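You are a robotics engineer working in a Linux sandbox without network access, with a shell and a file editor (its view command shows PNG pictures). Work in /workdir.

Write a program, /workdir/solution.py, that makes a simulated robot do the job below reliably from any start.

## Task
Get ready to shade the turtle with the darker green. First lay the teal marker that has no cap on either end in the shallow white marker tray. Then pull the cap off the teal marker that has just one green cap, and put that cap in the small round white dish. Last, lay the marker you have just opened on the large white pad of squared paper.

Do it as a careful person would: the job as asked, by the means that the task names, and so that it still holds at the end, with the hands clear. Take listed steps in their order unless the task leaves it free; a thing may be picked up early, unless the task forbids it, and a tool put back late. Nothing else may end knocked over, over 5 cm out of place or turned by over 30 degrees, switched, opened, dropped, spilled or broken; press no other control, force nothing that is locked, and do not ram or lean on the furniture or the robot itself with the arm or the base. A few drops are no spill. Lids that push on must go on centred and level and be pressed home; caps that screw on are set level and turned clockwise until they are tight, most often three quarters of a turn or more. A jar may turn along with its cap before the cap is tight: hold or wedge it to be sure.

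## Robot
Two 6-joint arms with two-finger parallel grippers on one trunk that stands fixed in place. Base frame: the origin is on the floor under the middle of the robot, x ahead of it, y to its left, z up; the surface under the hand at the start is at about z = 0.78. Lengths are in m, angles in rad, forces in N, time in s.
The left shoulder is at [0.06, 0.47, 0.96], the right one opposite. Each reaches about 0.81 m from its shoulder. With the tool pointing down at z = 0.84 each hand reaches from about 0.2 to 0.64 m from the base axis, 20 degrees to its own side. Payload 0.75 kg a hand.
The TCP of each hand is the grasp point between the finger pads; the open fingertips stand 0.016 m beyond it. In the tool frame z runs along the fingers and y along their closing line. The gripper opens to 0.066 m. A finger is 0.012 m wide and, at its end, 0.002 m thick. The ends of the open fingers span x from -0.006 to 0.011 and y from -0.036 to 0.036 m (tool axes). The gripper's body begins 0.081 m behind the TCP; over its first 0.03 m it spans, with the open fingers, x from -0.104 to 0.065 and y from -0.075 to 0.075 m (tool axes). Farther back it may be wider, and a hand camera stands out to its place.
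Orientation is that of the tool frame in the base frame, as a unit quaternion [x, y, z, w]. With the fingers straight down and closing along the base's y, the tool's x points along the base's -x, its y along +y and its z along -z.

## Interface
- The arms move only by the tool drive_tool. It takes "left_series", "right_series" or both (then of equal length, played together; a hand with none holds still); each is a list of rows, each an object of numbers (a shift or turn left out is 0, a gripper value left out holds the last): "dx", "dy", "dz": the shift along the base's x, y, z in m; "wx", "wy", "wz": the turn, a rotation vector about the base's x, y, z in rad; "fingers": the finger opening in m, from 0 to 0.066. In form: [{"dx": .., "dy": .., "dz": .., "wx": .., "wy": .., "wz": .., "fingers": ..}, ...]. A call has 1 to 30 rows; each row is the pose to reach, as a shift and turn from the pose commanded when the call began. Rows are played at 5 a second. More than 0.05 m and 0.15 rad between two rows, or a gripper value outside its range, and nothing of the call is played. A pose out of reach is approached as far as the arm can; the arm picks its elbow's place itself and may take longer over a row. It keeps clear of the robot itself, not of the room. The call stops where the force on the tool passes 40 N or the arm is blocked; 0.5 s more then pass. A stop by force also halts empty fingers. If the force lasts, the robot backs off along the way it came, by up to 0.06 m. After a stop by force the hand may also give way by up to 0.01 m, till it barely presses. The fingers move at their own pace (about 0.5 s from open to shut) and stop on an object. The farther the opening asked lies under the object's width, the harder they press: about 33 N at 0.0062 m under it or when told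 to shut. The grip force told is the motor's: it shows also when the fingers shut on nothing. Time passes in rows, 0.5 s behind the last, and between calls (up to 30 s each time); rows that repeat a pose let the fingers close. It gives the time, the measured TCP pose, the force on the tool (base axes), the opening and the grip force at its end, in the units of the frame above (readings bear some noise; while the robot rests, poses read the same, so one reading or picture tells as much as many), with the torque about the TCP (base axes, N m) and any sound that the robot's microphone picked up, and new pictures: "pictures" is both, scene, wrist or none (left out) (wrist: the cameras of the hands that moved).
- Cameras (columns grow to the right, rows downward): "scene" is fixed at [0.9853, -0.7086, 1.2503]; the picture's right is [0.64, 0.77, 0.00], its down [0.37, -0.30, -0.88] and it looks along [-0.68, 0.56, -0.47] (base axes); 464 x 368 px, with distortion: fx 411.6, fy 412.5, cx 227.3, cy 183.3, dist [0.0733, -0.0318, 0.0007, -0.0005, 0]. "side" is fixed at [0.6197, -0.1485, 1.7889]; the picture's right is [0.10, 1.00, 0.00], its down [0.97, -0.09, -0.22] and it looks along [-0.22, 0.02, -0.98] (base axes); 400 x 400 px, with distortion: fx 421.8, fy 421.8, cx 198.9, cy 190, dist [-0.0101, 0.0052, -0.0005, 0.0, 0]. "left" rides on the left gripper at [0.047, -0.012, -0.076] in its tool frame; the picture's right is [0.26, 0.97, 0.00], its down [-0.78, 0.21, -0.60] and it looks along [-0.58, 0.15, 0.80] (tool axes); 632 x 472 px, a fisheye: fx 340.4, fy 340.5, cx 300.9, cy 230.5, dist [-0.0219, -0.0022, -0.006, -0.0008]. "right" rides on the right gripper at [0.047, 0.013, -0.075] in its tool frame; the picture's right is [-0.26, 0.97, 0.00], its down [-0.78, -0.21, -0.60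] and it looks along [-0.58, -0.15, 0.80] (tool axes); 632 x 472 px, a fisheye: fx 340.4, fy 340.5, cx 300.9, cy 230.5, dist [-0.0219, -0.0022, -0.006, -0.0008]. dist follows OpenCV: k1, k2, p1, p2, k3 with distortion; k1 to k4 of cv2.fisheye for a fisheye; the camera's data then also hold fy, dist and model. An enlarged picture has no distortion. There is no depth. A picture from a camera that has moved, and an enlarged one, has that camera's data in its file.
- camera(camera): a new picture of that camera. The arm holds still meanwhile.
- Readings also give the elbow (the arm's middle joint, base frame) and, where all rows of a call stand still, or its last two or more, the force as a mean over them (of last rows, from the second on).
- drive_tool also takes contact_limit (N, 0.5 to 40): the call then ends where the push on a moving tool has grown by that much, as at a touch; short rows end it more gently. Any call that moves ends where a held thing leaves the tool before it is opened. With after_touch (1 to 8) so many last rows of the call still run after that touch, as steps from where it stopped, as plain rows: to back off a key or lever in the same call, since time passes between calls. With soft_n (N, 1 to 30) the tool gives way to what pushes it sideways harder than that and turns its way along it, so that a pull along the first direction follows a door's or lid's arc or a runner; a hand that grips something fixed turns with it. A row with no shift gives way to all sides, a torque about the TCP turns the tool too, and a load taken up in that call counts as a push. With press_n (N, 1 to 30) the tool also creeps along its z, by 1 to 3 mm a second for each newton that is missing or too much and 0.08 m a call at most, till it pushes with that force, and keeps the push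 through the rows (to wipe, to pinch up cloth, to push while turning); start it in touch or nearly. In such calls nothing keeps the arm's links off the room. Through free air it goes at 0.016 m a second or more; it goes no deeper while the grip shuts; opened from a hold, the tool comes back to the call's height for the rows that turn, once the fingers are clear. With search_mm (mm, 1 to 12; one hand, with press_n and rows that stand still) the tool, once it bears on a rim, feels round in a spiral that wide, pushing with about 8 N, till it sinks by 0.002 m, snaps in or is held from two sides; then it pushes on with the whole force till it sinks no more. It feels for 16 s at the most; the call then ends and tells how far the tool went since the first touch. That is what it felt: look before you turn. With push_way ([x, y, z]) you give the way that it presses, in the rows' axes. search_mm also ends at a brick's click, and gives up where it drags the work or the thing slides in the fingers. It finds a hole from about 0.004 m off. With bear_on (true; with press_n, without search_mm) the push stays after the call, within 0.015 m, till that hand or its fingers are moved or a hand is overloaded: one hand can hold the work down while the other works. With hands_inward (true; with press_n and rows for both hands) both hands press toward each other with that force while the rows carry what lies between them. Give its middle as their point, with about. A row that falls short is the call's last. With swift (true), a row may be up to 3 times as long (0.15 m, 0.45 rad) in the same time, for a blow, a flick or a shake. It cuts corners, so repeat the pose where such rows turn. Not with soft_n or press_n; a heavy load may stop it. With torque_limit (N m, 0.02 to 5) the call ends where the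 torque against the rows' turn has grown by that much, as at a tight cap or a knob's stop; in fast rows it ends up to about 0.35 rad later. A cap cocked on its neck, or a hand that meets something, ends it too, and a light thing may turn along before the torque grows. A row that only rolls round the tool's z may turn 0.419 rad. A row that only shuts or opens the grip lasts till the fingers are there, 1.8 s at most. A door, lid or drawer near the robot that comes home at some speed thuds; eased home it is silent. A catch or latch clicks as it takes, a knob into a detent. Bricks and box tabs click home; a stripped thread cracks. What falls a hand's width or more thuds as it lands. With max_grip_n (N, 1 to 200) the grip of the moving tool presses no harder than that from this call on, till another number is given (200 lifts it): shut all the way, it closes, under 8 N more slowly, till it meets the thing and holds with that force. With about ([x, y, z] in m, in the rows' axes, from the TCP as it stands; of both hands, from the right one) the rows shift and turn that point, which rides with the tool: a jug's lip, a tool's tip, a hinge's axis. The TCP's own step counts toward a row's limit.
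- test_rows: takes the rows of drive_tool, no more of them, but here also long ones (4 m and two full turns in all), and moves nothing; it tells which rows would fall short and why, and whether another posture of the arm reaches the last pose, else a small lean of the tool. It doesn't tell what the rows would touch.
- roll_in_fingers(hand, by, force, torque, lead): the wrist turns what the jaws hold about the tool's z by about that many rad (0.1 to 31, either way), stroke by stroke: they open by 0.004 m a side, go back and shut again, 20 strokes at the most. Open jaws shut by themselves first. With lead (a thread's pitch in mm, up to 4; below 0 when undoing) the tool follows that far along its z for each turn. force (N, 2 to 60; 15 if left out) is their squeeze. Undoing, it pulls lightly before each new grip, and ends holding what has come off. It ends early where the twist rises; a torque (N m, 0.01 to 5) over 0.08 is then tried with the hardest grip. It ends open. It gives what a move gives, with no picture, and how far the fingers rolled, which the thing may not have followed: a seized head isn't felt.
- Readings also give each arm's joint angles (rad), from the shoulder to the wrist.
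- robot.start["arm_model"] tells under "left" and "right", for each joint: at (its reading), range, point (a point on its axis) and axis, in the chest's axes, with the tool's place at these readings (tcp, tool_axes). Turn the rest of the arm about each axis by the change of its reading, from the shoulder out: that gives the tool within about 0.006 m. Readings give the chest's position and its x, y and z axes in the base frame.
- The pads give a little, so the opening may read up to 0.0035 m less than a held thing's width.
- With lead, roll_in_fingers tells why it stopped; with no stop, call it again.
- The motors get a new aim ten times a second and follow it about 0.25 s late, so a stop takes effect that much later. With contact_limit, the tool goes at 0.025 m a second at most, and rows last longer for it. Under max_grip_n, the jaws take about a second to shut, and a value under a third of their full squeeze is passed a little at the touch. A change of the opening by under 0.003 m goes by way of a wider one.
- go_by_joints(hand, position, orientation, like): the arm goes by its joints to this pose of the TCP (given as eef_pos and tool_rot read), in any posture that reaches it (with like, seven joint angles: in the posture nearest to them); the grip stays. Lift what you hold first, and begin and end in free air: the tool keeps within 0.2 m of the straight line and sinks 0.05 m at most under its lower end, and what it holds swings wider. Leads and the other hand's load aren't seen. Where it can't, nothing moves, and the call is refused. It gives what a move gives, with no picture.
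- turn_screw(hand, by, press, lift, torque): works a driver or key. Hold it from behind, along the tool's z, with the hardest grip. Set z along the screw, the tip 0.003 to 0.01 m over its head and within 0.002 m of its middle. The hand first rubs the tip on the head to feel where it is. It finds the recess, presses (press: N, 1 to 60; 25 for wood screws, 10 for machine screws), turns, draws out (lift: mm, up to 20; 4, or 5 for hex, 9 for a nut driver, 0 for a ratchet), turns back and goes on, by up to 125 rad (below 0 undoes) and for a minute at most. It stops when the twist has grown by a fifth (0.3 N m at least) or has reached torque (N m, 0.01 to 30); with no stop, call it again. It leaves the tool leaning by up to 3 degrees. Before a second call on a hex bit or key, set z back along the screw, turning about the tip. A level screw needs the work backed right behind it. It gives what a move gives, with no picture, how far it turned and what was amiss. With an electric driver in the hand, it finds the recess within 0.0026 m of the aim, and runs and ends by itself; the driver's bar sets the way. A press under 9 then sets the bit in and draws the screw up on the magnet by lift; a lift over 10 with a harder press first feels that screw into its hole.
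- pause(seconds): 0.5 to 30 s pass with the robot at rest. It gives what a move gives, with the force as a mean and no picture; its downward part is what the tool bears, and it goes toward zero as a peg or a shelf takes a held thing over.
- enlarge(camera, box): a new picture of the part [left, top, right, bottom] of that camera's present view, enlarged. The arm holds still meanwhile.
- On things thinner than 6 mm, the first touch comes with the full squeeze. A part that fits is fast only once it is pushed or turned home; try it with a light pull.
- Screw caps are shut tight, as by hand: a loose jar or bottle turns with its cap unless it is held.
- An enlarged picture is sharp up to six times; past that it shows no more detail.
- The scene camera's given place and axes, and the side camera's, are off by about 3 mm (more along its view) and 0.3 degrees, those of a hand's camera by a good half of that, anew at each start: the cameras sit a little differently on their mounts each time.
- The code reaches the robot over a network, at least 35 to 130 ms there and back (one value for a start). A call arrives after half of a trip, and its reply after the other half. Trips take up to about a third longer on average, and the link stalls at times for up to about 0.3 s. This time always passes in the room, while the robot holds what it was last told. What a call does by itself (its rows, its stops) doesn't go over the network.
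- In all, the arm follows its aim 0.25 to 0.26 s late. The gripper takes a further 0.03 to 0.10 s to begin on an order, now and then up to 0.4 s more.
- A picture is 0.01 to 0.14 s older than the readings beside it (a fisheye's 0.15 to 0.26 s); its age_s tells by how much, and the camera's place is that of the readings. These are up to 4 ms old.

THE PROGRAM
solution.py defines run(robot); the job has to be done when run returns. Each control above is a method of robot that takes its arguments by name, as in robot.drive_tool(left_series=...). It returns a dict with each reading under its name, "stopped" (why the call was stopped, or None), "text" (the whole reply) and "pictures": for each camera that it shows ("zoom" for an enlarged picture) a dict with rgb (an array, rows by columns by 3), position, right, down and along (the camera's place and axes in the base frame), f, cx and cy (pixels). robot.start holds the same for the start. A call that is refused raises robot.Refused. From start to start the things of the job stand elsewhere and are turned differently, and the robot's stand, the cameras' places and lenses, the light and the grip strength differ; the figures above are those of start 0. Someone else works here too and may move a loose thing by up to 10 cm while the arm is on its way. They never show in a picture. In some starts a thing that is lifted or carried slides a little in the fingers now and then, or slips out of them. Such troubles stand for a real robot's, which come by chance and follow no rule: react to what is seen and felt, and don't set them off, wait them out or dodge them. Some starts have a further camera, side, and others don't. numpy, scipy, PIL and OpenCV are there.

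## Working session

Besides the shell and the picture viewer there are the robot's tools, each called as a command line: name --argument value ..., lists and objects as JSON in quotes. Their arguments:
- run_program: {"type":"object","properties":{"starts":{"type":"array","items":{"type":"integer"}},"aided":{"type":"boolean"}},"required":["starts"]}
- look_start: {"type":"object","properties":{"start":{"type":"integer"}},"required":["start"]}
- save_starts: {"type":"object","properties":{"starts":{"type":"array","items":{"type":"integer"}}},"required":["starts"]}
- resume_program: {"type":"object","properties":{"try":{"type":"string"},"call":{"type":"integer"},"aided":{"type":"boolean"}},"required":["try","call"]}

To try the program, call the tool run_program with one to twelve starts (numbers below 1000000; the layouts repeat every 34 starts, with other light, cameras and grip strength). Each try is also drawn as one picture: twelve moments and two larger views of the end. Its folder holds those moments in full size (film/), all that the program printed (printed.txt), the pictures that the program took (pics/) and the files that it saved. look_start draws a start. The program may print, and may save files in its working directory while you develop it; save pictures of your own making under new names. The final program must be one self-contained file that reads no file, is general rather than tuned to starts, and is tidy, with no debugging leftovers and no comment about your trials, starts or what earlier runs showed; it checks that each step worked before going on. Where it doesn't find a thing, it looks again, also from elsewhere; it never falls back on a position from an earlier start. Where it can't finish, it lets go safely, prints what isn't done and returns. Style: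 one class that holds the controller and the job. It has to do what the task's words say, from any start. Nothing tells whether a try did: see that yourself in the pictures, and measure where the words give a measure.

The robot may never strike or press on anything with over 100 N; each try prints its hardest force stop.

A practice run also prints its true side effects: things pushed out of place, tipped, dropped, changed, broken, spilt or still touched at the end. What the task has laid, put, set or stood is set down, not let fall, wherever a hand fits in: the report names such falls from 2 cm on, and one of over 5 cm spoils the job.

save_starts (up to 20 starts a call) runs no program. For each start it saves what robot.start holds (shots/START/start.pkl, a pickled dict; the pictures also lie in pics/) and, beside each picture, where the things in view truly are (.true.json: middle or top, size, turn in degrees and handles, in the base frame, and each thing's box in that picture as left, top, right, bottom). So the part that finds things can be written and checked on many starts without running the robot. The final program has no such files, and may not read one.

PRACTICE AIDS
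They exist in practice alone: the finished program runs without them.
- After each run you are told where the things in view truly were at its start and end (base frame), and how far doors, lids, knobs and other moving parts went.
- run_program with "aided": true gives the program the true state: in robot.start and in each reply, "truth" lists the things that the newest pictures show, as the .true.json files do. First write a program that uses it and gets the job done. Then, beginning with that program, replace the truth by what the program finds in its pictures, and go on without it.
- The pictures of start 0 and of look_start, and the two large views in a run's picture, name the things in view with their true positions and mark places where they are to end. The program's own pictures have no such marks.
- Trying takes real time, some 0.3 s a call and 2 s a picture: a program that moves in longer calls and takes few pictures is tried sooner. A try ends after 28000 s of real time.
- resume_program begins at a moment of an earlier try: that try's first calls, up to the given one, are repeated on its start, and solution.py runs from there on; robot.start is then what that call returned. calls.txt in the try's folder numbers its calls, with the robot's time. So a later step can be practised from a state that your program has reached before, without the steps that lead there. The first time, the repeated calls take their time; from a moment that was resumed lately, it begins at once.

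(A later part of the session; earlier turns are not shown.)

View /workdir/dev/f.png

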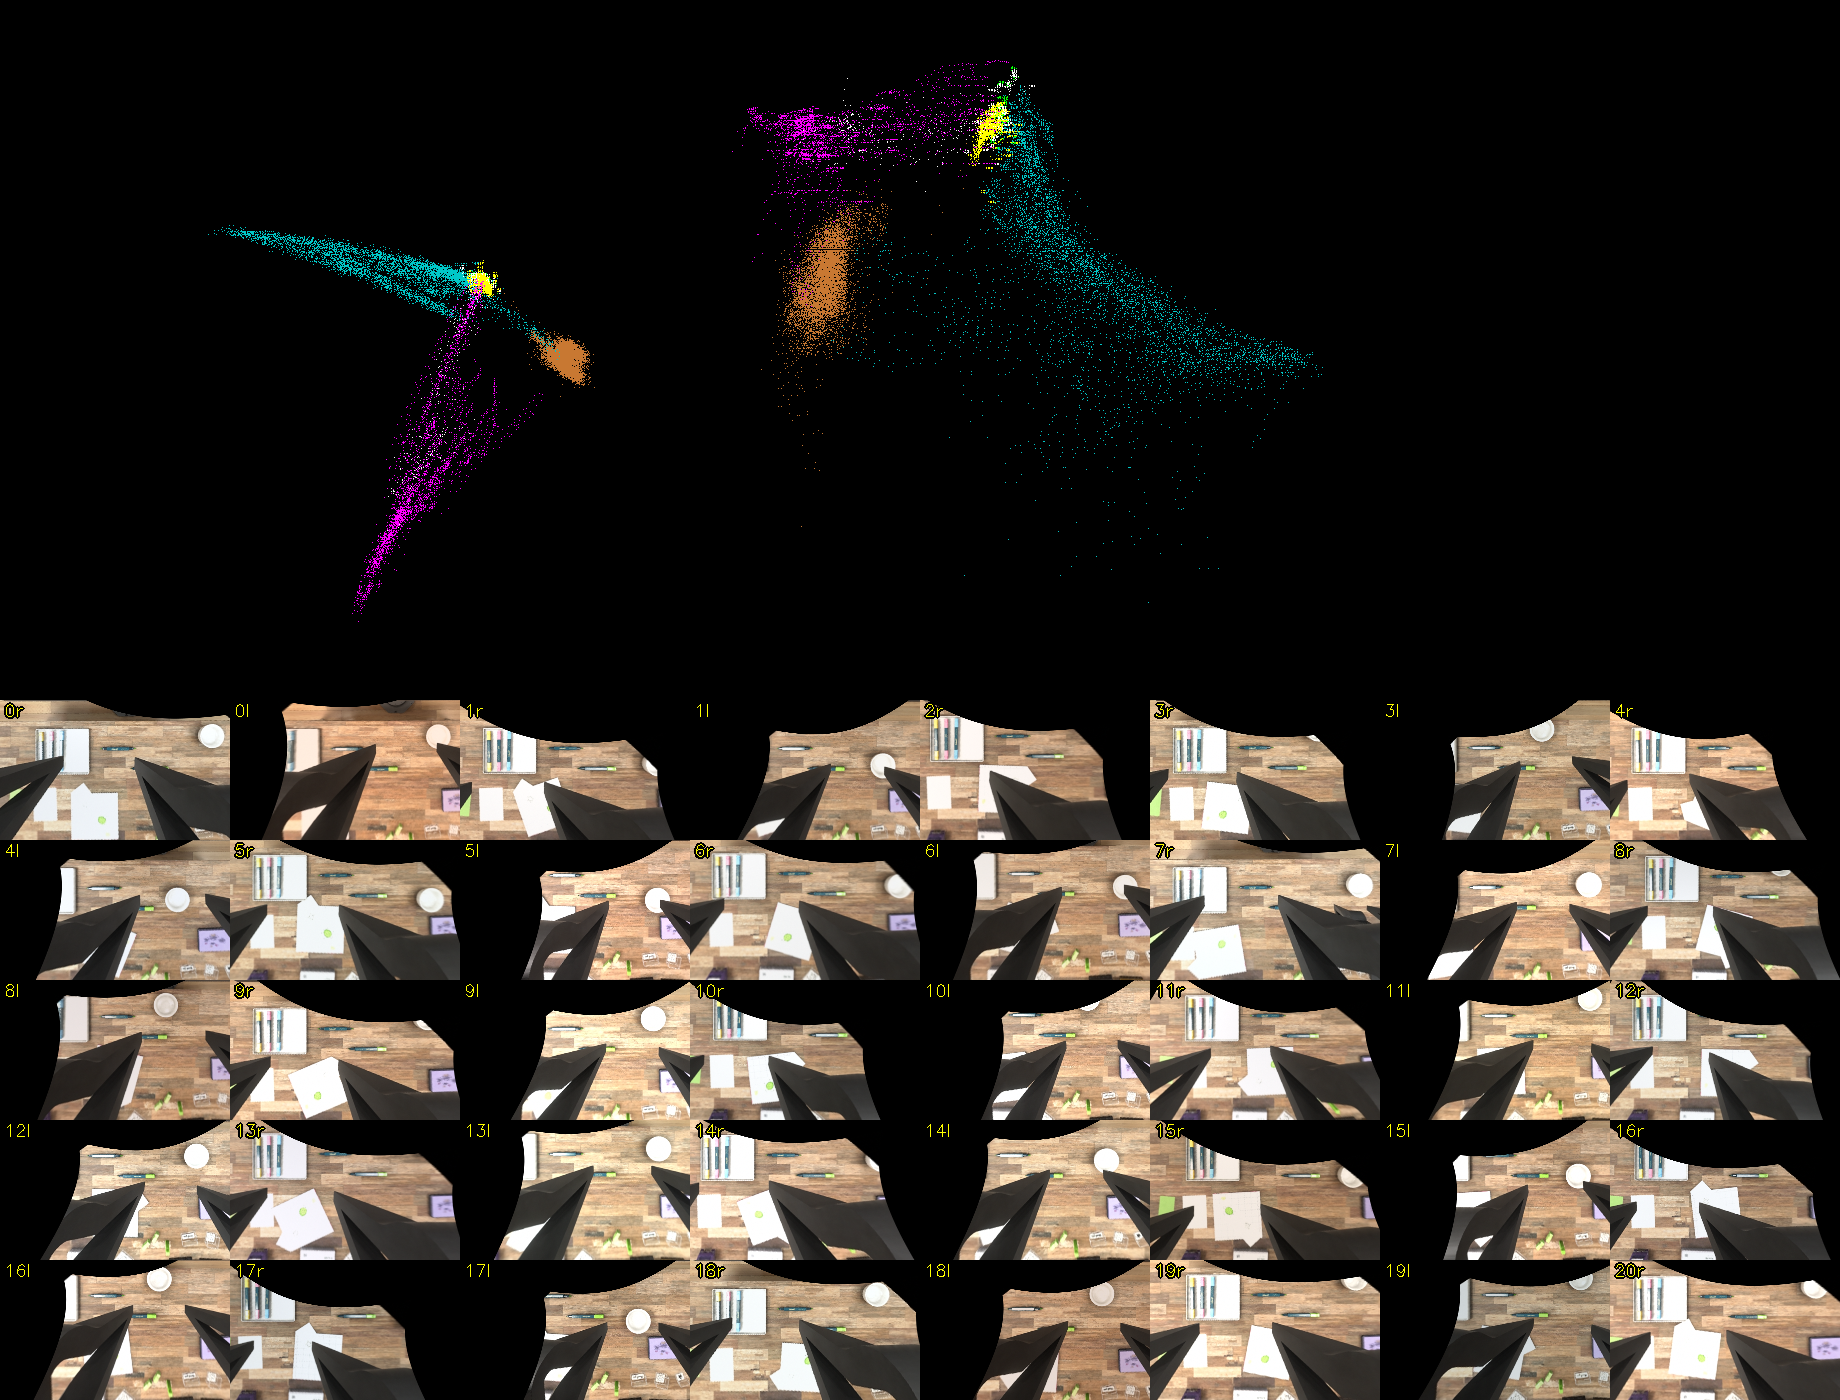

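```bash
cd /workdir/dev; cat > p1_geo.py <<'E'
"""Put the bare marker in the tray, uncap the other one, put its cap in the dish, lay it on the pad.

The arms' readings are a few degrees off, so each hand picture is matched to the table's grain as the
scene camera shows it. That calibrates the arms as they work; things are found by colour and outline.
"""
from types import SimpleNamespace as Record

import cv2
import numpy as np
from scipy.spatial.transform import Rotation

HANDS = ("left", "right")
UP = np.array([0.0, 0.0, 1.0])
TABLE = 0.78
AREA = np.array([[0.19, -0.72], [0.80, 0.46]])  # the table within the arms' reach

# The arms: the six moving joints, the lead that each needs against its friction, and their droop.
JOINTS = [0, 1, 3, 4, 5, 6]
PLAY = np.array([3.0, 19.5, 8.3, 2.5, 4.0, 3.0]) * 1e-3
DROOP = np.array([0.0, 0.049, 0.017, 0.0, 0.0, 0.0])
TIP = np.array([0.001, 0.0, 0.016])  # the fingertips' edge that is lowest on a leaning hand

# Calibration: the scene camera's error, then for each arm its joint offsets, its camera's seat and
# what is left over at its present place. SPREAD is how large each may be.
SCENE = slice(0, 6)
OFFSETS = {"left": slice(6, 12), "right": slice(24, 30)}
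SEAT = {"left": slice(12, 18), "right": slice(30, 36)}
LOCAL = {"left": slice(18, 24), "right": slice(36, 42)}
ARM_SPREAD = [0.025, 0.01, 0.015, 0.08, 0.03, 0.04] + [0.0012] * 3 + [0.003] * 3 + [0.0007] * 3 + [0.003] * 3
SPREAD = np.array([0.005] * 3 + [0.006] * 3 + ARM_SPREAD * 2)


# ---------------------------------------------------------------- geometry and kinematics

def turn(vector):
    return cv2.Rodrigues(np.asarray(vector, float))[0]


def turn_vector(matrix):
    return Rotation.from_matrix(matrix).as_rotvec()


def wrap(angle):
    return (angle + np.pi) % (2 * np.pi) - np.pi


def level(yaw):
    return np.array([np.cos(yaw), np.sin(yaw), 0.0])


def heading(vector):
    return np.arctan2(vector[1], vector[0])


def tool_axes(yaw, lean):
    """Fingers down and closing level, the camera side toward yaw, the fingertips leaning that way."""
    return turn(UP * yaw) @ np.diag([1.0, -1.0, -1.0]) @ turn([0.0, lean, 0.0])


def tool_yaw(axes):
    return heading(axes[:, 1]) + np.pi / 2


def box(xs, ys, zs):
    return np.array([(x, y, z) for x in xs for y in ys for z in zs])


def make_arm(model, chest):
    axes = np.array(model["axis"])[JOINTS]
    return Record(at=np.array(model["at"])[JOINTS], limits=np.array(model["range"])[JOINTS],
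                  points=np.array(model["point"])[JOINTS] + chest, tcp=np.array(model["tcp"]) + chest,
                  axes=axes / np.linalg.norm(axes, axis=1)[:, None],
                  tool=Rotation.from_matrix(np.array(model["tool_axes"]).T).as_matrix(), lead=np.zeros(6))


def forward(arm, joints):
    """The TCP's place, the tool's axes and the Jacobian."""
    rot, shift, axes, points = np.eye(3), np.zeros(3), [], []
    for axis, point, angle in zip(arm.axes, arm.points, joints - arm.at):
        axes.append(rot @ axis)
        points.append(rot @ point + shift)
        rot = rot @ turn(axis * angle)
        shift = points[-1] - rot @ point
    tcp = rot @ arm.tcp + shift
    return tcp, rot @ arm.tool, np.vstack([np.cross(axes, tcp - np.array(points)).T, np.array(axes).T])


def inverse(arm, tcp, axes, joints):
    """The joints near the given ones that bring the tool to this pose, and how far they miss it."""
    weight = np.array([1, 1, 1, 0.2, 0.2, 0.2])
    for _ in range(40):
        place, rot, jacobian = forward(arm, joints)
        error = np.r_[tcp - place, turn_vector(axes @ rot.T)] * weight
        if np.linalg.norm(error) < 2e-5:
            break
        jacobian = jacobian * weight[:, None]
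        step = jacobian.T @ np.linalg.solve(jacobian @ jacobian.T + 2e-5 * np.eye(6), error)
        joints = np.clip(joints + step * min(1.0, 0.3 / (np.abs(step).max() + 1e-9)), *arm.limits.T)
    return joints, np.linalg.norm(error)


def wrist_roll(arm, point, axes):
    """How far a hand at this pose is turned from facing its own shoulder with its camera side."""
    return wrap(tool_yaw(axes) - heading(arm.points[0] - point))


def finger_parts(opening):
    """Convex pieces of both fingers in the tool frame: the two blades first."""
    blade = np.vstack([box((0.001, 0.008), (0, 0.003), (0.016,)), box((-0.02, 0.024), (0.0055, 0.024), (-0.048,))])
    knuckle = np.array([(0.0205 + 0.009 * np.cos(a), y, -0.051 + 0.009 * np.sin(a))
                        for a in np.arange(8) * np.pi / 4 for y in (0.005, 0.024)])
    root = box((-0.0215, 0.021), (0.0055, 0.025), (-0.048, -0.085))
    return [(part + [0, opening / 2, 0]) * [1, side, 1] for part in (blade, knuckle, root) for side in (-1, 1)]


# ---------------------------------------------------------------- cameras

def make_view(picture):
    axes = np.array([picture["right"], picture["down"], picture["along"]]).T
    return Record(rgb=np.asarray(picture["rgb"]), place=np.array(picture["position"], float),
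                  axes=Rotation.from_matrix(axes).as_matrix(), fisheye=picture.get("model") == "fisheye",
                  focal=np.array([picture["f"], picture.get("fy", picture["f"])]),
                  centre=np.array([picture["cx"], picture["cy"]]), dist=np.array(picture.get("dist", np.zeros(5))))


def project(view, points):
    x, y, z = np.moveaxis((points - view.place) @ view.axes, -1, 0)
    k = view.dist
    if view.fisheye:
        radius = np.hypot(x, y) + 1e-9
        angle = np.arctan2(radius, z)
        square = np.minimum(angle, 1.3) ** 2
        gain = angle * (1 + square * (k[0] + square * (k[1] + square * (k[2] + square * k[3])))) / radius
        u, v = x * gain, y * gain
    else:
        x, y = x / np.maximum(z, 1e-3), y / np.maximum(z, 1e-3)
        square = np.minimum(x * x + y * y, 1.0)
        gain = 1 + square * (k[0] + square * (k[1] + square * k[4]))
        u = x * gain + 2 * k[2] * x * y + k[3] * (square + 2 * x * x)
        v = y * gain + 2 * k[3] * x * y + k[2] * (square + 2 * y * y)
    return (np.stack([u, v], -1) * view.focal + view.centre).astype(np.float32)


def sample(view, image, points):
    """An image's values at a grid of points in the room; zero outside the picture."""
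    return cv2.remap(image, project(view, points), None, cv2.INTER_LINEAR)


def grid(low, high, step, height):
    x, y = np.meshgrid(np.arange(low[0], high[0], step), np.arange(low[1], high[1], step), indexing="ij")
    return np.dstack([x, y, np.full_like(x, height)])


def on_table(origin, rays):
    return origin + rays * ((TABLE - origin[2]) / rays[..., 2:])


def silhouette(view, parts):
    """The pixels that these convex pieces cover."""
    mask = np.zeros(view.rgb.shape[:2], np.uint8)
    share = np.linspace(0, 0.5, 4)[:, None]
    for part in parts:
        points = (part[:, None, None] * share + part[None, :, None] * (1 - share)).reshape(-1, 3)
        rays = points - view.place
        points = points[rays @ view.axes[:, 2] > 0.05 * np.linalg.norm(rays, axis=1)]
        if len(points) > 2:
            outline = cv2.convexHull(np.round(project(view, points) * 16).astype(np.int32))
            cv2.fillConvexPoly(mask, outline, 1, cv2.LINE_8, 4)
    return mask


def climb(score, start, steps, rounds=5):
    """Pattern search for the highest score."""
    best, steps = np.array(start, float), np.array(steps, float)
    top = score(best)
    for _ in range(rounds):
        for _ in range(12):
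            before = top
            for step in np.vstack([np.diag(steps), -np.diag(steps)]):
                value = score(best + step)
                if value > top:
                    best, top = best + step, value
            if top == before:
                break
        steps /= 2
    return best


def camera_seat(view, opening):
    """How far a hand camera (given in the tool frame) sits from its stated place, by its fingertips."""
    light = cv2.GaussianBlur(view.rgb.max(axis=2), (0, 0), 0.8).astype(np.float32)
    tips = [box((-0.004, 0.012), (side * opening / 2, side * (opening / 2 + 0.008)), (0.016, -0.004))
            for side in (-1, 1)]
    near = cv2.dilate(silhouette(view, tips), np.ones((25, 25))) > 0
    dark, bright = np.percentile(light[near], (15, 80))
    evidence = np.clip((0.6 * dark + 0.4 * bright - light) / 15, -1, 1) * near
    blades = finger_parts(opening)[:2]
    return climb(lambda seat: evidence[silhouette(view, [blade - seat for blade in blades]) > 0].sum()
                 - 1e6 * seat @ seat, np.zeros(3), [0.001] * 3, 4)


# ---------------------------------------------------------------- colours and the table's grain

def ramp(value, zero, one):
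    return np.clip((value - zero) / (one - zero), 0, 1)


def sort_colours(view, hidden):
    """Give the view soft masks of its colours, judged against the wood's, and the wood's grain."""
    rows, columns = np.indices(hidden.shape)
    view.free = (hidden == 0) & (np.minimum(rows, columns) > 1) & (rows < len(rows) - 2) & (columns < rows.shape[1] - 2)
    if view.fisheye:
        view.free &= np.hypot(columns - view.centre[0], rows - view.centre[1]) < 1.03 * view.focal[0]
    logs = np.log(cv2.GaussianBlur(view.rgb, (0, 0), 0.7).astype(np.float32) + 8)
    tones = np.dstack([logs[..., 0] - logs[..., 1], logs[..., 2] - logs[..., 1], logs[..., 1]])
    warmth = tones[..., 0] - tones[..., 1]
    lit = view.free & (tones[..., 2] > 4.2) & (tones[..., 0] > 0.03) & (tones[..., 1] < -0.05)
    if lit.sum() > 500:
        lit &= warmth > np.percentile(warmth[lit], 85) - 0.18
        tones = tones - np.median(tones[lit], axis=0)
    else:
        tones = tones - np.float32([0.19, -0.21, 5.1])
    red, blue, light = np.moveaxis(tones, -1, 0)
    wood = ramp(blue - red, 0.29, 0.19) * ramp(red, -0.16, -0.1) * ramp(light, -1.2, -0.9)
    green = ramp(red, -0.14, -0.22) * ramp(blue, 0.13, 0.03) * ramp(light, -0.9, -0.6)
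    teal = ramp(red, -0.24, -0.32) * ramp(blue, 0.08, 0.15)
    dark = ramp(light, -0.25, -0.55) * (1 - wood) * (1 - green)
    white = np.clip(1 - wood - green - np.maximum(teal, dark), 0, 1)
    free = view.free.astype(np.float32)
    view.colours = {name: (mask * free).astype(np.float32) for name, mask in
                    dict(free=free, wood=wood, green=green, teal=teal, dark=dark, white=white).items()}
    plain = cv2.erode((view.colours["wood"] > 0.5).astype(np.float32), np.ones((5, 5)))
    view.grain = np.dstack([np.log(view.rgb.mean(axis=2, dtype=np.float32) + 12), plain])


def grain_from_above(view, points):
    """The fine pattern of the wood at a grid of table points, and where the view shows it."""
    light, plain = np.moveaxis(sample(view, view.grain, points), -1, 0)
    plain = (plain > 0.99).astype(np.float32)
    fine, coarse = (cv2.GaussianBlur(light * plain, (0, 0), blur) / (cv2.GaussianBlur(plain, (0, 0), blur) + 1e-4)
                    for blur in (1, 6))
    return (fine - coarse) * plain, plain


def match_grain(pattern, reference, usable, reach):
    """Pairs of pixels (row, column) at which the pattern and the reference show the same wood."""
    half = 15
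    edge = half + reach
    cover = cv2.blur(usable, (2 * half, 2 * half))
    places = [(i, j) for i in range(edge, pattern.shape[0] - edge, half)
              for j in range(edge, pattern.shape[1] - edge, half) if cover[i, j] > 0.8]
    pairs = []
    for i, j in places[::len(places) // 400 + 1]:
        fit = cv2.matchTemplate(reference[i - edge:i + edge + 1, j - edge:j + edge + 1],
                                pattern[i - half:i + half + 1, j - half:j + half + 1], cv2.TM_CCOEFF_NORMED)
        _, top, _, (v, u) = cv2.minMaxLoc(fit)
        if top > 0.4 and 0 < min(u, v) and max(u, v) < 2 * reach:
            across = [(a - b) / (2 * (a + b - 2 * top) - 1e-9)
                      for a, b in ((fit[u - 1, v], fit[u + 1, v]), (fit[u, v - 1], fit[u, v + 1]))]
            pairs.append([(i, j), (i + u - reach + across[0], j + v - reach + across[1])])
    if len(pairs) < 15:
        return np.zeros((0, 2, 2))
    pairs = np.array(pairs)
    _, agree = cv2.findHomography(pairs[:, 0], pairs[:, 1], cv2.RANSAC, 2.0)
    return pairs[agree.ravel() > 0]


def update_estimate(mean, covariance, misfit, noise):
    """Iterated Kalman update for a misfit that ought to be zero."""
    estimate, prior = mean, np.linalg.inv(covariance)
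    for _ in range(4):
        error = misfit(estimate)
        slopes = np.array([misfit(estimate + step) - error for step in np.eye(len(mean)) * 1e-5]).T / 1e-5
        weights = 1 / (1 + (error / (1.5 * np.median(np.abs(error)) + 3e-4)) ** 2) / noise ** 2
        information = prior + slopes.T @ (slopes * weights[:, None])
        estimate = estimate - np.linalg.solve(information, prior @ (estimate - mean) + slopes.T @ (weights * error))
    return estimate, np.linalg.inv(information), (estimate - mean) @ prior @ (estimate - mean)
E
cat > p3_ctl.py <<'E'


class MarkerJob:
    """The controller of both arms, and the job."""

    def __init__(self, robot):
        self.robot = robot
        chest = np.array(robot.start["chest position"])
        self.arms = {hand: make_arm(robot.start["arm_model"][hand], chest) for hand in HANDS}
        self.errors, self.doubt = np.zeros(len(SPREAD)), np.diag(SPREAD ** 2)
        self.scene = make_view(robot.start["pictures"]["scene"])
        self.table_map = None
        self.held = dict.fromkeys(HANDS)
        self.known = {}
        self.read(robot.start)

    # ------------------------------------------------------------ moving

    def read(self, reply):
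        for hand, arm in self.arms.items():
            arm.place = np.array(reply[hand + "_eef_pos"])
            arm.rot = Rotation.from_quat(reply[hand + "_tool_rot"]).as_matrix()
            arm.joints = inverse(arm, arm.place, arm.rot, np.array(reply[hand + "_joint angles"])[JOINTS])[0]
            arm.opening = reply[hand + "_opening"]

    def true_tool(self, hand, errors):
        arm, local = self.arms[hand], errors[LOCAL[hand]]
        tcp, axes, _ = forward(arm, arm.joints + errors[OFFSETS[hand]])
        return tcp + local[:3], turn(local[3:]) @ axes

    def pose(self, hand):
        """Where the fingertips truly are, and the tool's true axes."""
        tcp, axes = self.true_tool(hand, self.errors)
        return tcp + axes @ TIP, axes

    def solve(self, hand, tip, axes, joints):
        """The joint readings at which the hand truly has this pose, and how far they miss it."""
        offsets, local = self.errors[OFFSETS[hand]], self.errors[LOCAL[hand]]
        joints, miss = inverse(self.arms[hand], tip - axes @ TIP - local[:3], turn(-local[3:]) @ axes, joints + offsets)
        return joints - offsets, miss

    def reaches(self, hand, tip, axes):
        """Whether the hand gets there with its elbow and wrist bent and no joint near its stop."""
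        arm = self.arms[hand]
        side = 1 if hand == "right" else -1
        guess = [side * heading(tip - arm.points[0]), 0.6, 1.4, 0, 1.0, -side * wrist_roll(arm, tip, axes)]
        joints, miss = self.solve(hand, tip, axes, np.array(guess))
        margin = np.minimum(joints - arm.limits[:, 0], arm.limits[:, 1] - joints).min()
        return miss < 5e-4 and margin > 0.1 and joints[2] > 0.5 and joints[4] > 0.35 and abs(joints[3]) < 1.5

    def swing(self, hand, tip, axes):
        """The turn about the vertical to this pose, the way round that the wrist allows."""
        arm, (start, rot) = self.arms[hand], self.pose(hand)
        return (wrist_roll(arm, tip, axes) - wrist_roll(arm, start, rot)
                + wrap(heading(tip - arm.points[0]) - heading(start - arm.points[0])))

    def rows(self, hand, tip, axes, shares):
        """Rows along the straight way to a pose, each joint led by what its friction and droop take."""
        arm, (start, rot) = self.arms[hand], self.pose(hand)
        swing = self.swing(hand, tip, axes)
        rest = turn_vector(rot.T @ turn(-swing * UP) @ axes)

        def command(joints, lead):
            return forward(arm, joints + lead + DROOP * forward(arm, joints)[2][2])[:2]

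        joints, lead, wanted, rows = arm.joints, arm.lead, arm.lead, []
        origin, origin_axes = command(joints, lead)
        for share in shares:
            between = turn(share * swing * UP) @ rot @ turn(share * rest)
            ahead = self.solve(hand, start + share * (tip - start), between, joints)[0]
            wanted = np.clip(wanted + (ahead - joints) * PLAY / 0.001, -PLAY, PLAY)
            joints, lead = ahead, lead + np.clip(wanted - lead, -PLAY, PLAY)
            place, pointing = command(joints, lead)
            step = np.r_[place - origin, turn_vector(pointing @ origin_axes.T)]
            rows.append(dict(zip(("dx", "dy", "dz", "wx", "wy", "wz"), step.tolist())))
        return rows, joints + lead

    def move(self, goals, pace=0.025, **options):
        """Take the hands to their (tip, axes) together. False if the robot stopped on the way."""
        while True:
            need = 0
            for hand, (tip, axes) in goals.items():
                start, rot = self.pose(hand)
                swing = self.swing(hand, tip, axes)
                angle = np.hypot(swing, np.linalg.norm(turn_vector(rot.T @ turn(-swing * UP) @ axes)))
                need = max(need, np.linalg.norm(tip - start) / pace, angle / 0.1)
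            count = int(min(need, 24)) + 4
            speeds = np.minimum(np.minimum(np.arange(1, count + 1), np.arange(count, 0, -1)), 3)
            shares = np.cumsum(speeds) / speeds.sum() * min(1, 24 / (need + 1e-9))
            plans = {hand: self.rows(hand, *goal, np.r_[shares, shares[-1]]) for hand, goal in goals.items()}
            reply = self.robot.drive_tool(**{hand + "_series": plan[0] for hand, plan in plans.items()}, **options)
            self.read(reply)
            for hand, (_, led) in plans.items():
                arm = self.arms[hand]
                arm.lead = np.zeros(6) if reply["stopped"] else np.clip(led - arm.joints, -1.2 * PLAY, 1.2 * PLAY)
            if reply["stopped"] or need <= 24:
                return not reply["stopped"]

    def settle(self, hand, tip, axes, within, pace=0.025):
        """Move, and correct till the fingertips are that near. False if they don't get there."""
        for _ in range(4):
            if not self.move({hand: (tip, axes)}, pace):
                return False
            miss = np.linalg.norm(self.pose(hand)[0] - tip)
            if miss < within:
                break
        return miss < within + 0.003

    def fingers(self, hand, opening):
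        self.read(self.robot.drive_tool(**{hand + "_series": [{"fingers": opening}] * 3}))

    # ------------------------------------------------------------ looking

    def hand_parts(self, hand, with_body):
        tcp, axes = self.true_tool(hand, self.errors)
        parts = finger_parts(self.arms[hand].opening)
        if with_body:
            parts += [box((-0.03, 0.03), (-0.075, 0.075), (-0.07, -0.2)), box((0, 0.062), (-0.025, 0.025), (-0.07, -0.1))]
        return [tcp + part @ axes.T for part in parts]

    def mounted(self, hand, picture):
        """A hand camera's view, placed in its tool's frame."""
        arm, view = self.arms[hand], make_view(picture)
        view.place, view.axes = arm.rot.T @ (view.place - arm.place), arm.rot.T @ view.axes
        return view

    def true_camera(self, hand, mount, errors):
        (tcp, axes), seat = self.true_tool(hand, errors), errors[SEAT[hand]]
        return tcp + axes @ (mount[0] + seat[:3]), axes @ turn(seat[3:]) @ mount[1]

    def from_map(self, points, errors):
        """Where points of the map, which trusts the scene camera's stated place, truly lie."""
        error = errors[SCENE]
        return on_table(self.scene.place + error[:3], (points - self.scene.place) @ turn(error[3:]).T)

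    def scene_view(self, middle, width):
        """An enlarged scene picture of the table about a point, placed as stated."""
        size = np.array(self.scene.rgb.shape[1::-1])
        half = size / 2 * np.clip(width * self.scene.focal[0] / np.linalg.norm(middle - self.scene.place) / size[0], 0.17, 1)
        centre = np.clip(project(self.scene, middle), half, size - half)
        reply = self.robot.enlarge(camera="scene", box=np.r_[centre - half, centre + half].astype(int).tolist())
        return make_view(reply["pictures"]["zoom"])

    def map_table(self):
        """The table's grain from above at 1 mm, from the scene camera."""
        points = grid(*AREA, 0.001, TABLE)
        total, weights = 0, 0
        middles = [np.array([0.43, y, TABLE]) for y in (-0.36, -0.12, 0.12)]
        for view in [self.scene] + [self.scene_view(middle, 0.45) for middle in middles]:
            sort_colours(view, np.zeros(view.rgb.shape[:2]))
            pattern, plain = grain_from_above(view, points)
            weight = plain * float(view.focal[0] / 500) ** 4
            total, weights = total + pattern * weight, weights + weight
        self.table_map = np.dstack([total / (weights + 1e-6), weights > 0]).astype(np.float32)

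    def calibrate(self, hand, view, mount):
        """Correct the estimated errors so that this hand picture agrees with the map."""
        mean, doubt, local = self.errors.copy(), self.doubt.copy(), LOCAL[hand]
        mean[local], doubt[local], doubt[:, local] = 0, 0, 0
        doubt[local, local] = np.diag(SPREAD[local] ** 2)
        rough = np.sqrt(np.diag(doubt)[OFFSETS[hand]].sum()) > 0.04
        estimate, result = mean, None
        for coarse, reach in [(2, 32), (2, 8), (1, 5)] if rough else [(1, 10), (1, 4)]:
            view.place, view.axes = self.true_camera(hand, mount, estimate)
            radius = 1.8 * (view.place[2] - TABLE)
            low, high = (np.clip((view.place[:2] + side * radius - AREA[0]) * 1000, 0, self.table_map.shape[:2])
                         .astype(int) for side in (-1, 1))
            if (high - low).min() < 80:
                break
            shape = (high - low) // coarse
            high = low + shape * coarse
            part = cv2.resize(self.table_map[low[0]:high[0], low[1]:high[1]], shape[::-1], interpolation=cv2.INTER_AREA)

            def map_points(pixels):
                flat = AREA[0] + (low + (pixels + 0.5) * coarse - 0.5) / 1000
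                return np.concatenate([flat, np.full_like(flat[..., :1], TABLE)], -1)

            pattern, plain = grain_from_above(view, self.from_map(map_points(np.dstack(np.indices(shape))), estimate))
            pairs = match_grain(pattern, part[..., 0].copy(), plain * part[..., 1], reach)
            if len(pairs) < 15:
                break
            rays = (self.from_map(map_points(pairs[:, 0]), estimate) - view.place) @ view.axes
            matched = map_points(pairs[:, 1])

            def misfit(errors):
                place, axes = self.true_camera(hand, mount, errors)
                return (on_table(place, rays @ axes.T) - self.from_map(matched, errors))[:, :2].ravel()

            result = update_estimate(mean, doubt, misfit, 0.0005 * coarse * np.sqrt(1 + len(pairs) / 40))
            estimate = result[0]
            view.matches = len(pairs), np.sqrt(np.mean(misfit(estimate) ** 2)) * 1000, result[2]
        if result is not None and result[2] < 150:
            self.errors, self.doubt = result[:2]
        view.place, view.axes = self.true_camera(hand, mount, self.errors)

    def look(self, hand, reply=None):
        """A picture from this hand's camera, placed where the camera truly is."""
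        reply = reply or self.robot.camera(camera=hand)
        self.read(reply)
        view = self.mounted(hand, reply["pictures"][hand])
        mount = view.place, view.axes
        view.place, view.axes = self.true_camera(hand, mount, self.errors)
        parts = [part for other in HANDS for part in self.hand_parts(other, other != hand)]
        sort_colours(view, cv2.dilate(silhouette(view, parts), np.ones((7, 7))))
        self.calibrate(hand, view, mount)
        return view

    def seat_camera(self, hand):
        reply = self.robot.camera(camera=hand)
        self.read(reply)
        seat = np.arange(len(SPREAD))[SEAT[hand]][:3]
        self.errors[seat] = camera_seat(self.mounted(hand, reply["pictures"][hand]), self.arms[hand].opening)
        self.doubt[seat, seat] = 0.0005 ** 2
        return self.look(hand, reply)
E
cat > t1.py <<'E'


import pickle
np.set_printoptions(precision=1, suppress=True, linewidth=200)
class Spy:
    def __init__(s, robot): s.r=robot; s.start=robot.start; s.Refused=robot.Refused; s.truth={}; s.note(robot.start)
    def note(s, r):
        s.last=r
        t=r.get('truth') or []
        if isinstance(t,dict): t=t.get('things',[x for v in t.values() if isinstance(v,list) for x in v])
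        for x in t:
            if 'centre' in x: s.truth[x['name']]=x
        if r.get('stopped'): print('   STOP',r['time'],r['stopped'])
    def __getattr__(s,n):
        def f(**k):
            r=getattr(s.r,n)(**k); s.note(r); return r
        return f
class Dev(MarkerJob):
    views=[]
    def look(s,hand,reply=None):
        v=super().look(hand,reply); e=s.errors
        print('look',len(s.views),hand,s.pose(hand)[0]*1000,np.round(getattr(v,'matches',0),2).tolist(),'scene',e[:6]*1000,'off',np.degrees(e[OFFSETS[hand]]),'seat',e[SEAT[hand]][:3]*1000,'loc',e[LOCAL[hand]][:3]*1000)
        s.views.append(dict(hand=hand,v={k:getattr(v,k) for k in ('rgb','place','axes','fisheye','focal','centre','dist','free')},truth=dict(s.robot.truth),pose={h:s.pose(h) for h in HANDS},opening={h:s.arms[h].opening for h in HANDS}))
        return v
    def move(s,goals,pace=0.025,**o):
        ok=super().move(goals,pace,**o)
        for h,(t,a) in goals.items(): print('   move',h,t*1000,'err',(s.pose(h)[0]-t)*1000,np.degrees(turn_vector(s.pose(h)[1]@a.T)),'F',s.robot.last[h+'_wrist_force'],'op',s.arms[h].opening,'t',s.robot.last['time'])
        return ok
def run(robot):
    robot=Spy(robot); j=Dev(robot); j.views=[]; d=np.radians
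    try: job(j,robot,d)
    finally: pickle.dump(j.views,open('views.pkl','wb'))
def job(j,robot,d):
    P=lambda *a: np.array(a,float)
    T=lambda n: np.array(robot.truth[n]['centre'])
    j.move({'left':(P(.32,.3,1.03),tool_axes(d(170),d(10))),'right':(P(.36,-.38,1.03),tool_axes(d(190),d(10)))})
    j.map_table()
    j.seat_camera('right'); j.seat_camera('left')
    j.move({'left':(P(.33,.1,.98),tool_axes(d(-150),d(15))),'right':(P(.48,-.27,1.0),tool_axes(d(190),d(10)))}); j.look('left'); j.look('right')
    j.move({'left':(P(.3,.28,1.0),tool_axes(d(-130),d(20))),'right':(P(.38,-.14,.98),tool_axes(d(120),d(25)))}); j.look('left'); j.look('right')
    def pick(c,R):
        j.move({'right':(P(*c[:2],.88),R)}); j.look('right'); j.fingers('right',.04)
        j.settle('right',P(*c[:2],.81),R,.002); j.look('right')
        j.move({'right':(P(*c[:2],.79),R)},.008); j.move({'right':(P(*c[:2],.782),R)},.005); j.look('right')
        j.fingers('right',0); print('grip',j.arms['right'].opening,robot.last['right_gripper_force']); j.look('right')
        j.move({'right':(P(*c[:2],.82),R)},.01); j.look('right')
    def place(h,c,z,R,up=.82,op=.03):
        j.settle(h,P(*c[:2],up),R,.002,.015); j.look(h)
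        j.move({h:(P(*c[:2],z+.008),R)},.008); j.move({h:(P(*c[:2],z),R)},.005); j.look(h)
        j.fingers(h,op); j.move({h:(P(*c[:2],.88),R)},.01); j.fingers(h,.066); j.look(h)
    pick(T('light green marker'),tool_axes(d(90),d(25)))
    place('right',T('marker tray')+[0,.052,0],.785,tool_axes(d(180),d(25)))
    c=T('dark green brush tip cap')-[0,.0175+.052,0]; R=tool_axes(d(90),d(30))
    pick(c,R)
    g=P(.38,-.07,.82); j.settle('right',g,R,.002,.012); j.look('right')
    L=tool_axes(d(-90),d(22)); cap=j.pose('right')[0]+[0,.052+.019,-.002]
    j.move({'left':(cap+[0,.06,.07],L)}); j.fingers('left',.04); j.look('left')
    j.settle('left',cap+[0,.02,.025],L,.002,.01); j.look('left'); j.look('right')
    j.settle('left',cap,L,.001,.005); j.look('left'); j.look('right')
    print(T('dark green brush tip cap'))
    j.fingers('left',0); print('grip',j.arms['left'].opening,robot.last['left_gripper_force']); j.look('left')
    for k in range(1,6):
        j.move({'left':(cap+[0,.008*k,0],L),'right':(g-[0,.002*k,0],R)},.004); print(robot.last['text'].split('chest')[-1][-150:].replace('\n','|') if 'sound' in robot.last['text'] else '')
    j.look('left'); j.look('right')
    j.move({'left':(cap+[0,.05,.01],L),'right':(g+[0,-.09,0],R)},.012)
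    robot.camera(camera='side')
    place('left',T('bead dish') if 'bead dish' in robot.truth else P(.3,.1,0),.787,L,.828,.024)
    j.move({'left':(P(.3,.28,1.0),tool_axes(d(-130),d(20)))})
    p=T('grid paper pad'); place('right',p,.786,tool_axes(d(70),d(30)))
    j.move({'right':(P(.42,-.3,1.0),tool_axes(d(150),d(10)))}); j.look('right')
E
cat p1_geo.py p3_ctl.py t1.py > ../solution.py; python3 -c "
import sys; sys.path.insert(0,'..'); import solution"
```

```text
(no output)
```

run_program --starts '[0]' --aided true

```text
start 0: the program crashed; ended at 6 s after 5 calls; force stops 0; side effects: none; picture: runs/005_start0/film.png
truly, at the start (base frame, m): light green marker middle [0.37, -0.135, 0.786], turned 0.0 degrees; marker tray top [0.38, -0.37, 0.782], turned 90.0 degrees; dark green marker middle [0.45, -0.015, 0.787], turned 0.0 degrees; dark green brush tip cap middle [0.45, 0.032, 0.787], turned 0.0 degrees; bead dish top [0.317, 0.202, 0.787], turned -168.0 degrees; grid paper pad middle [0.644, -0.244, 0.782], turned 1.0 degrees; bead dish middle [0.317, 0.202, 0.797], turned -168.0 degrees; sky blue brush tip cap middle [0.316, -0.371, 0.791], turned 89.0 degrees; sky blue marker middle [0.363, -0.372, 0.791], turned 89.0 degrees; marker tray middle [0.38, -0.37, 0.786], turned 90.0 degrees; pink brush tip cap middle [0.318, -0.411, 0.791], turned 90.0 degrees; sky blue fine tip cap middle [0.44, -0.373, 0.791], turned -91.0 degrees; pink marker middle [0.365, -0.411, 0.791], turned 90.0 degrees; yellow brush tip cap middle [0.32, -0.451, 0.791], turned 91.0 degrees; pink fine tip cap middle [0.442, -0.411, 0.791], turned -90.0 degrees; yellow marker middle [0.367, -0.45, 0.791], turned 91.0 degrees
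truly, at the end (base frame, m): light green marker middle [0.37, -0.135, 0.786], turned 0.0 degrees; marker tray top [0.38, -0.37, 0.782], turned 90.0 degrees; dark green marker middle [0.45, -0.015, 0.787], turned 0.0 degrees; dark green brush tip cap middle [0.45, 0.032, 0.787], turned 0.0 degrees; bead dish top [0.317, 0.202, 0.787], turned -168.0 degrees; grid paper pad middle [0.644, -0.244, 0.782], turned 1.0 degrees; sky blue marker middle [0.363, -0.372, 0.791], turned 89.0 degrees; pink marker middle [0.365, -0.411, 0.791], turned 90.0 degrees; sky blue brush tip cap middle [0.316, -0.371, 0.791], turned 89.0 degrees; pink brush tip cap middle [0.318, -0.411, 0.791], turned 90.0 degrees; marker tray middle [0.38, -0.37, 0.786], turned 90.0 degrees; yellow marker middle [0.367, -0.45, 0.791], turned 91.0 degrees; sky blue fine tip cap middle [0.44, -0.373, 0.791], turned -91.0 degrees; yellow brush tip cap middle [0.32, -0.451, 0.791], turned 91.0 degrees; pink fine tip cap middle [0.442, -0.411, 0.791], turned -90.0 degrees; bead dish middle [0.317, 0.202, 0.797], turned -168.0 degrees
   move left [ 320.  300. 1030.] err [-0.4 -0.2 -1.5] [ 0.3 -0.2 -0. ] F [13.1, -10.0, 3.8] op 0.0662 t 3.6
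   move right [ 360. -380. 1030.] err [ 0.5  0.5 -3.4] [-0.3  0.6 -0.1] F [-0.3, 1.4, 5.3] op 0.0659 t 3.6
Traceback (most recent call last):
  File "solution.py", line 522, in run
    try: job(j,robot,d)
         ~~~^^^^^^^^^^^
  File "solution.py", line 529, in job
    j.seat_camera('right'); j.seat_camera('left')
    ~~~~~~~~~~~~~^^^^^^^^^
  File "solution.py", line 487, in seat_camera
    self.read(reply)
    ~~~~~~~~~^^^^^^^
  File "solution.py", line 298, in read
    arm.place = np.array(reply[hand + "_eef_pos"])
                         ~~~~~^^^^^^^^^^^^^^^^^^^
KeyError: 'left_eef_pos'
```

```bash
cd /workdir/dev; python3 - <<'E'
s=open('p3_ctl.py').read()
s=s.replace('''    def look(self, hand, reply=None):
        """A picture from this hand's camera, placed where the camera truly is."""
        reply = reply or self.robot.camera(camera=hand)
        self.read(reply)
        view = self.mounted(hand, reply["pictures"][hand])
        mount = view.place, view.axes
''','''    def look(self, hand, view=None):
        """A picture from this hand's camera, placed where the camera truly is."""
        view = view or self.snapshot(hand)
        mount = view.place, view.axes
''')
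s=s.replace('''    def mounted(self, hand, picture):
        """A hand camera's view, placed in its tool's frame."""
        arm, view = self.arms[hand], make_view(picture)
''','''    def snapshot(self, hand):
        """A picture from a hand at rest, placed in its tool's frame."""
        self.read(self.robot.pause(seconds=0.5))
        arm, view = self.arms[hand], make_view(self.robot.camera(camera=hand)["pictures"][hand])
''')
s=s.replace('''        reply = self.robot.camera(camera=hand)
        self.read(reply)
        seat = np.arange(len(SPREAD))[SEAT[hand]][:3]
        self.errors[seat] = camera_seat(self.mounted(hand, reply["pictures"][hand]), self.arms[hand].opening)
        self.doubt[seat, seat] = 0.0005 ** 2
        return self.look(hand, reply)
''','''        view = self.snapshot(hand)
        seat = np.arange(len(SPREAD))[SEAT[hand]][:3]
        self.errors[seat] = camera_seat(view, self.arms[hand].opening)
        self.doubt[seat, seat] = 0.0005 ** 2
        return self.look(hand, view)
''')
open('p3_ctl.py','w').write(s)
s=open('t1.py').read()
s=s.replace("        s.last=r\n","        if 'left_eef_pos' in r: s.last=r\n").replace("r['time'],r['stopped']","r.get('time'),r['stopped']")
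open('t1.py','w').write(s)
E
cat p1_geo.py p3_ctl.py t1.py > ../solution.py
```

```text
(no output)
```

run_program --starts '[0]' --aided true

```text
start 0: the program ran to its end; ended at 242 s after 134 calls; force stops 0; side effects: none; picture: runs/006_start0/film.png
truly, at the start (base frame, m): light green marker middle [0.37, -0.135, 0.786], turned 0.0 degrees; marker tray top [0.38, -0.37, 0.782], turned 90.0 degrees; dark green marker middle [0.45, -0.015, 0.787], turned 0.0 degrees; dark green brush tip cap middle [0.45, 0.032, 0.787], turned 0.0 degrees; bead dish top [0.317, 0.202, 0.787], turned -168.0 degrees; grid paper pad middle [0.644, -0.244, 0.782], turned 1.0 degrees; bead dish middle [0.317, 0.202, 0.797], turned -168.0 degrees; sky blue brush tip cap middle [0.316, -0.371, 0.791], turned 89.0 degrees; sky blue marker middle [0.363, -0.372, 0.791], turned 89.0 degrees; marker tray middle [0.38, -0.37, 0.786], turned 90.0 degrees; pink brush tip cap middle [0.318, -0.411, 0.791], turned 90.0 degrees; sky blue fine tip cap middle [0.44, -0.373, 0.791], turned -91.0 degrees; pink marker middle [0.365, -0.411, 0.791], turned 90.0 degrees; yellow brush tip cap middle [0.32, -0.451, 0.791], turned 91.0 degrees; pink fine tip cap middle [0.442, -0.411, 0.791], turned -90.0 degrees; yellow marker middle [0.367, -0.45, 0.791], turned 91.0 degrees
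truly, at the end (base frame, m): light green marker middle [0.376, -0.312, 0.79], turned 90.0 degrees; marker tray top [0.38, -0.363, 0.782], turned 90.0 degrees; dark green marker middle [0.649, -0.222, 0.79], turned -20.0 degrees; dark green brush tip cap middle [0.312, 0.202, 0.794], turned 0.0 degrees; bead dish top [0.319, 0.203, 0.787], turned -167.0 degrees; grid paper pad middle [0.644, -0.244, 0.782], turned 1.0 degrees; sky blue fine tip cap middle [0.44, -0.367, 0.791], turned -91.0 degrees; bead dish middle [0.319, 0.203, 0.797], turned -167.0 degrees; sky blue marker middle [0.363, -0.366, 0.791], turned 89.0 degrees; marker tray middle [0.38, -0.363, 0.786], turned 90.0 degrees; pink fine tip cap middle [0.442, -0.405, 0.791], turned -90.0 degrees; pink marker middle [0.365, -0.405, 0.791], turned 90.0 degrees; sky blue brush tip cap middle [0.316, -0.365, 0.791], turned 89.0 degrees; yellow fine tip cap middle [0.444, -0.442, 0.791], turned -89.0 degrees; pink brush tip cap middle [0.318, -0.405, 0.791], turned 90.0 degrees; yellow marker middle [0.367, -0.444, 0.791], turned 91.0 degrees
truly, parts that move: spray button slides from 0 (shut) to 6 (open) mm: -0 at the start, -0 to -0 on the way, -0 at the end; turtle stamp case lid turns from 0 (shut) to 178 (open) degrees: -0 at the start, -0 to -0 on the way, -0 at the end; square punch lever turns from 0 (shut) to 20 (open) degrees: -0 at the start, -0 to -0 on the way, -0 at the end
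, -7.9] op 0.0129 t 189.8
look 28 left [316.8 203.3 827.1] [54.0, 0.11, 1.6] scene [-0.8 -2.   0.6 -0.3  3.   1.6] off [-2.1 -0.5 -0.   6.3 -0.7 -1.6] seat [ 1.9  1.6 -2.2] loc [ 0.7 -0.1  0. ]
   move left [317. 202. 795.] err [-3.4  1.2 -3.7] [0.4 0.5 0.2] F [3.8, -2.3, 8.1] op 0.0129 t 194.4
   move left [317. 202. 787.] err [-0.6 -1.4  2.8] [-0.4  0.1  0. ] F [-9.2, 6.7, 15.6] op 0.0129 t 196.2
look 29 left [316.7 200.3 789.8] 0 scene [-0.8 -2.   0.6 -0.3  3.   1.6] off [-2.1 -0.5 -0.   6.3 -0.7 -1.6] seat [ 1.9  1.6 -2.2] loc [ 0.7 -0.1  0. ]
   move left [317. 202. 880.] err [-3.6  3.  -2.4] [ 0.5  0.3 -0.1] F [0.0, -1.6, -10.0] op 0.0238 t 202.0
look 30 left [313.6 204.3 878.7] [151.0, 0.15, 0.7] scene [-0.7 -2.1  0.6 -0.3  3.   1.7] off [-2.1 -0.5 -0.1  6.3 -0.6 -1.6] seat [ 1.9  1.6 -2.2] loc [ 0.3 -0.1 -0. ]
   move left [ 300.  280. 1000.] err [-2.   1.9 -1.5] [ 0.5 -0.1 -0.2] F [-1.0, -1.6, -10.6] op 0.0662 t 209.0
   move right [ 644. -244.  820.] err [ 1.2  1.5 -1.9] [-0.   0.1  0.1] F [-27.0, -6.4, 1.6] op 0.0123 t 214.3
   move right [ 644. -244.  820.] err [ 2.1  0.6 -1.4] [ 0.2 -0.1  0.2] F [26.2, 6.9, -2.5] op 0.0123 t 215.9
   move right [ 644. -244.  820.] err [-1.4 -0.3 -7.9] [ 0.   0.5 -0.1] F [30.6, 6.8, -5.3] op 0.0123 t 217.5
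   move right [ 644. -244.  820.] err [-0.8  0.3 -3.9] [-0.4  0.5 -0.2] F [-2.0, -0.1, -8.0] op 0.0123 t 219.1
look 31 right [ 643.3 -242.2  817.4] [82.0, 0.18, 5.01] scene [-1.9 -2.7  0.5 -0.3  3.   0.7] off [-1.4 -0.2  0.4  2.8 -0.9  0.1] seat [-1.7  1.3 -1. ] loc [ 0.2  0.8 -0.1]
   move right [ 644. -244.  794.] err [ 0.4 -0.8  2.5] [-0.  -0.3 -0.1] F [5.3, 1.8, 4.6] op 0.0123 t 223.4
   move right [ 644. -244.  786.] err [1.3 0.1 2.6] [ 0.1 -0.5  0.2] F [-10.9, -3.4, 3.4] op 0.0123 t 225.5
look 32 right [ 645.  -244.   788.8] [22.0, 0.11, 3.1] scene [-2.4 -3.1  0.6 -0.3  3.1  0.2] off [-1.4 -0.3  0.5  2.8 -0.9  0.1] seat [-1.6  1.2 -1. ] loc [0.  0.8 0.2]
   move right [ 644. -244.  880.] err [-2.4  0.8 -2.1] [0.2 0.1 0.2] F [-3.0, -1.2, -8.8] op 0.0302 t 232.1
look 33 right [ 643.  -244.   880.9] [186.0, 0.15, 1.13] scene [-2.5 -3.1  0.6 -0.3  3.1  0.2] off [-1.4 -0.3  0.5  2.8 -0.9  0.1] seat [-1.6  1.2 -1. ] loc [0.1 0.1 0. ]
   move right [ 420. -300. 1000.] err [ 0.8 -1.   1.2] [0.3 0.4 0. ] F [17.9, 7.3, 2.4] op 0.0658 t 241.3
look 34 right [ 421.2 -301.  1001.2] [314.0, 0.31, 1.52] scene [-2.6 -2.9  0.5 -0.3  3.   0.1] off [-1.4 -0.3  0.5  2.8 -0.9  0.1] seat [-1.6  1.2 -1. ] loc [ 0.7 -0.   0.1]
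```

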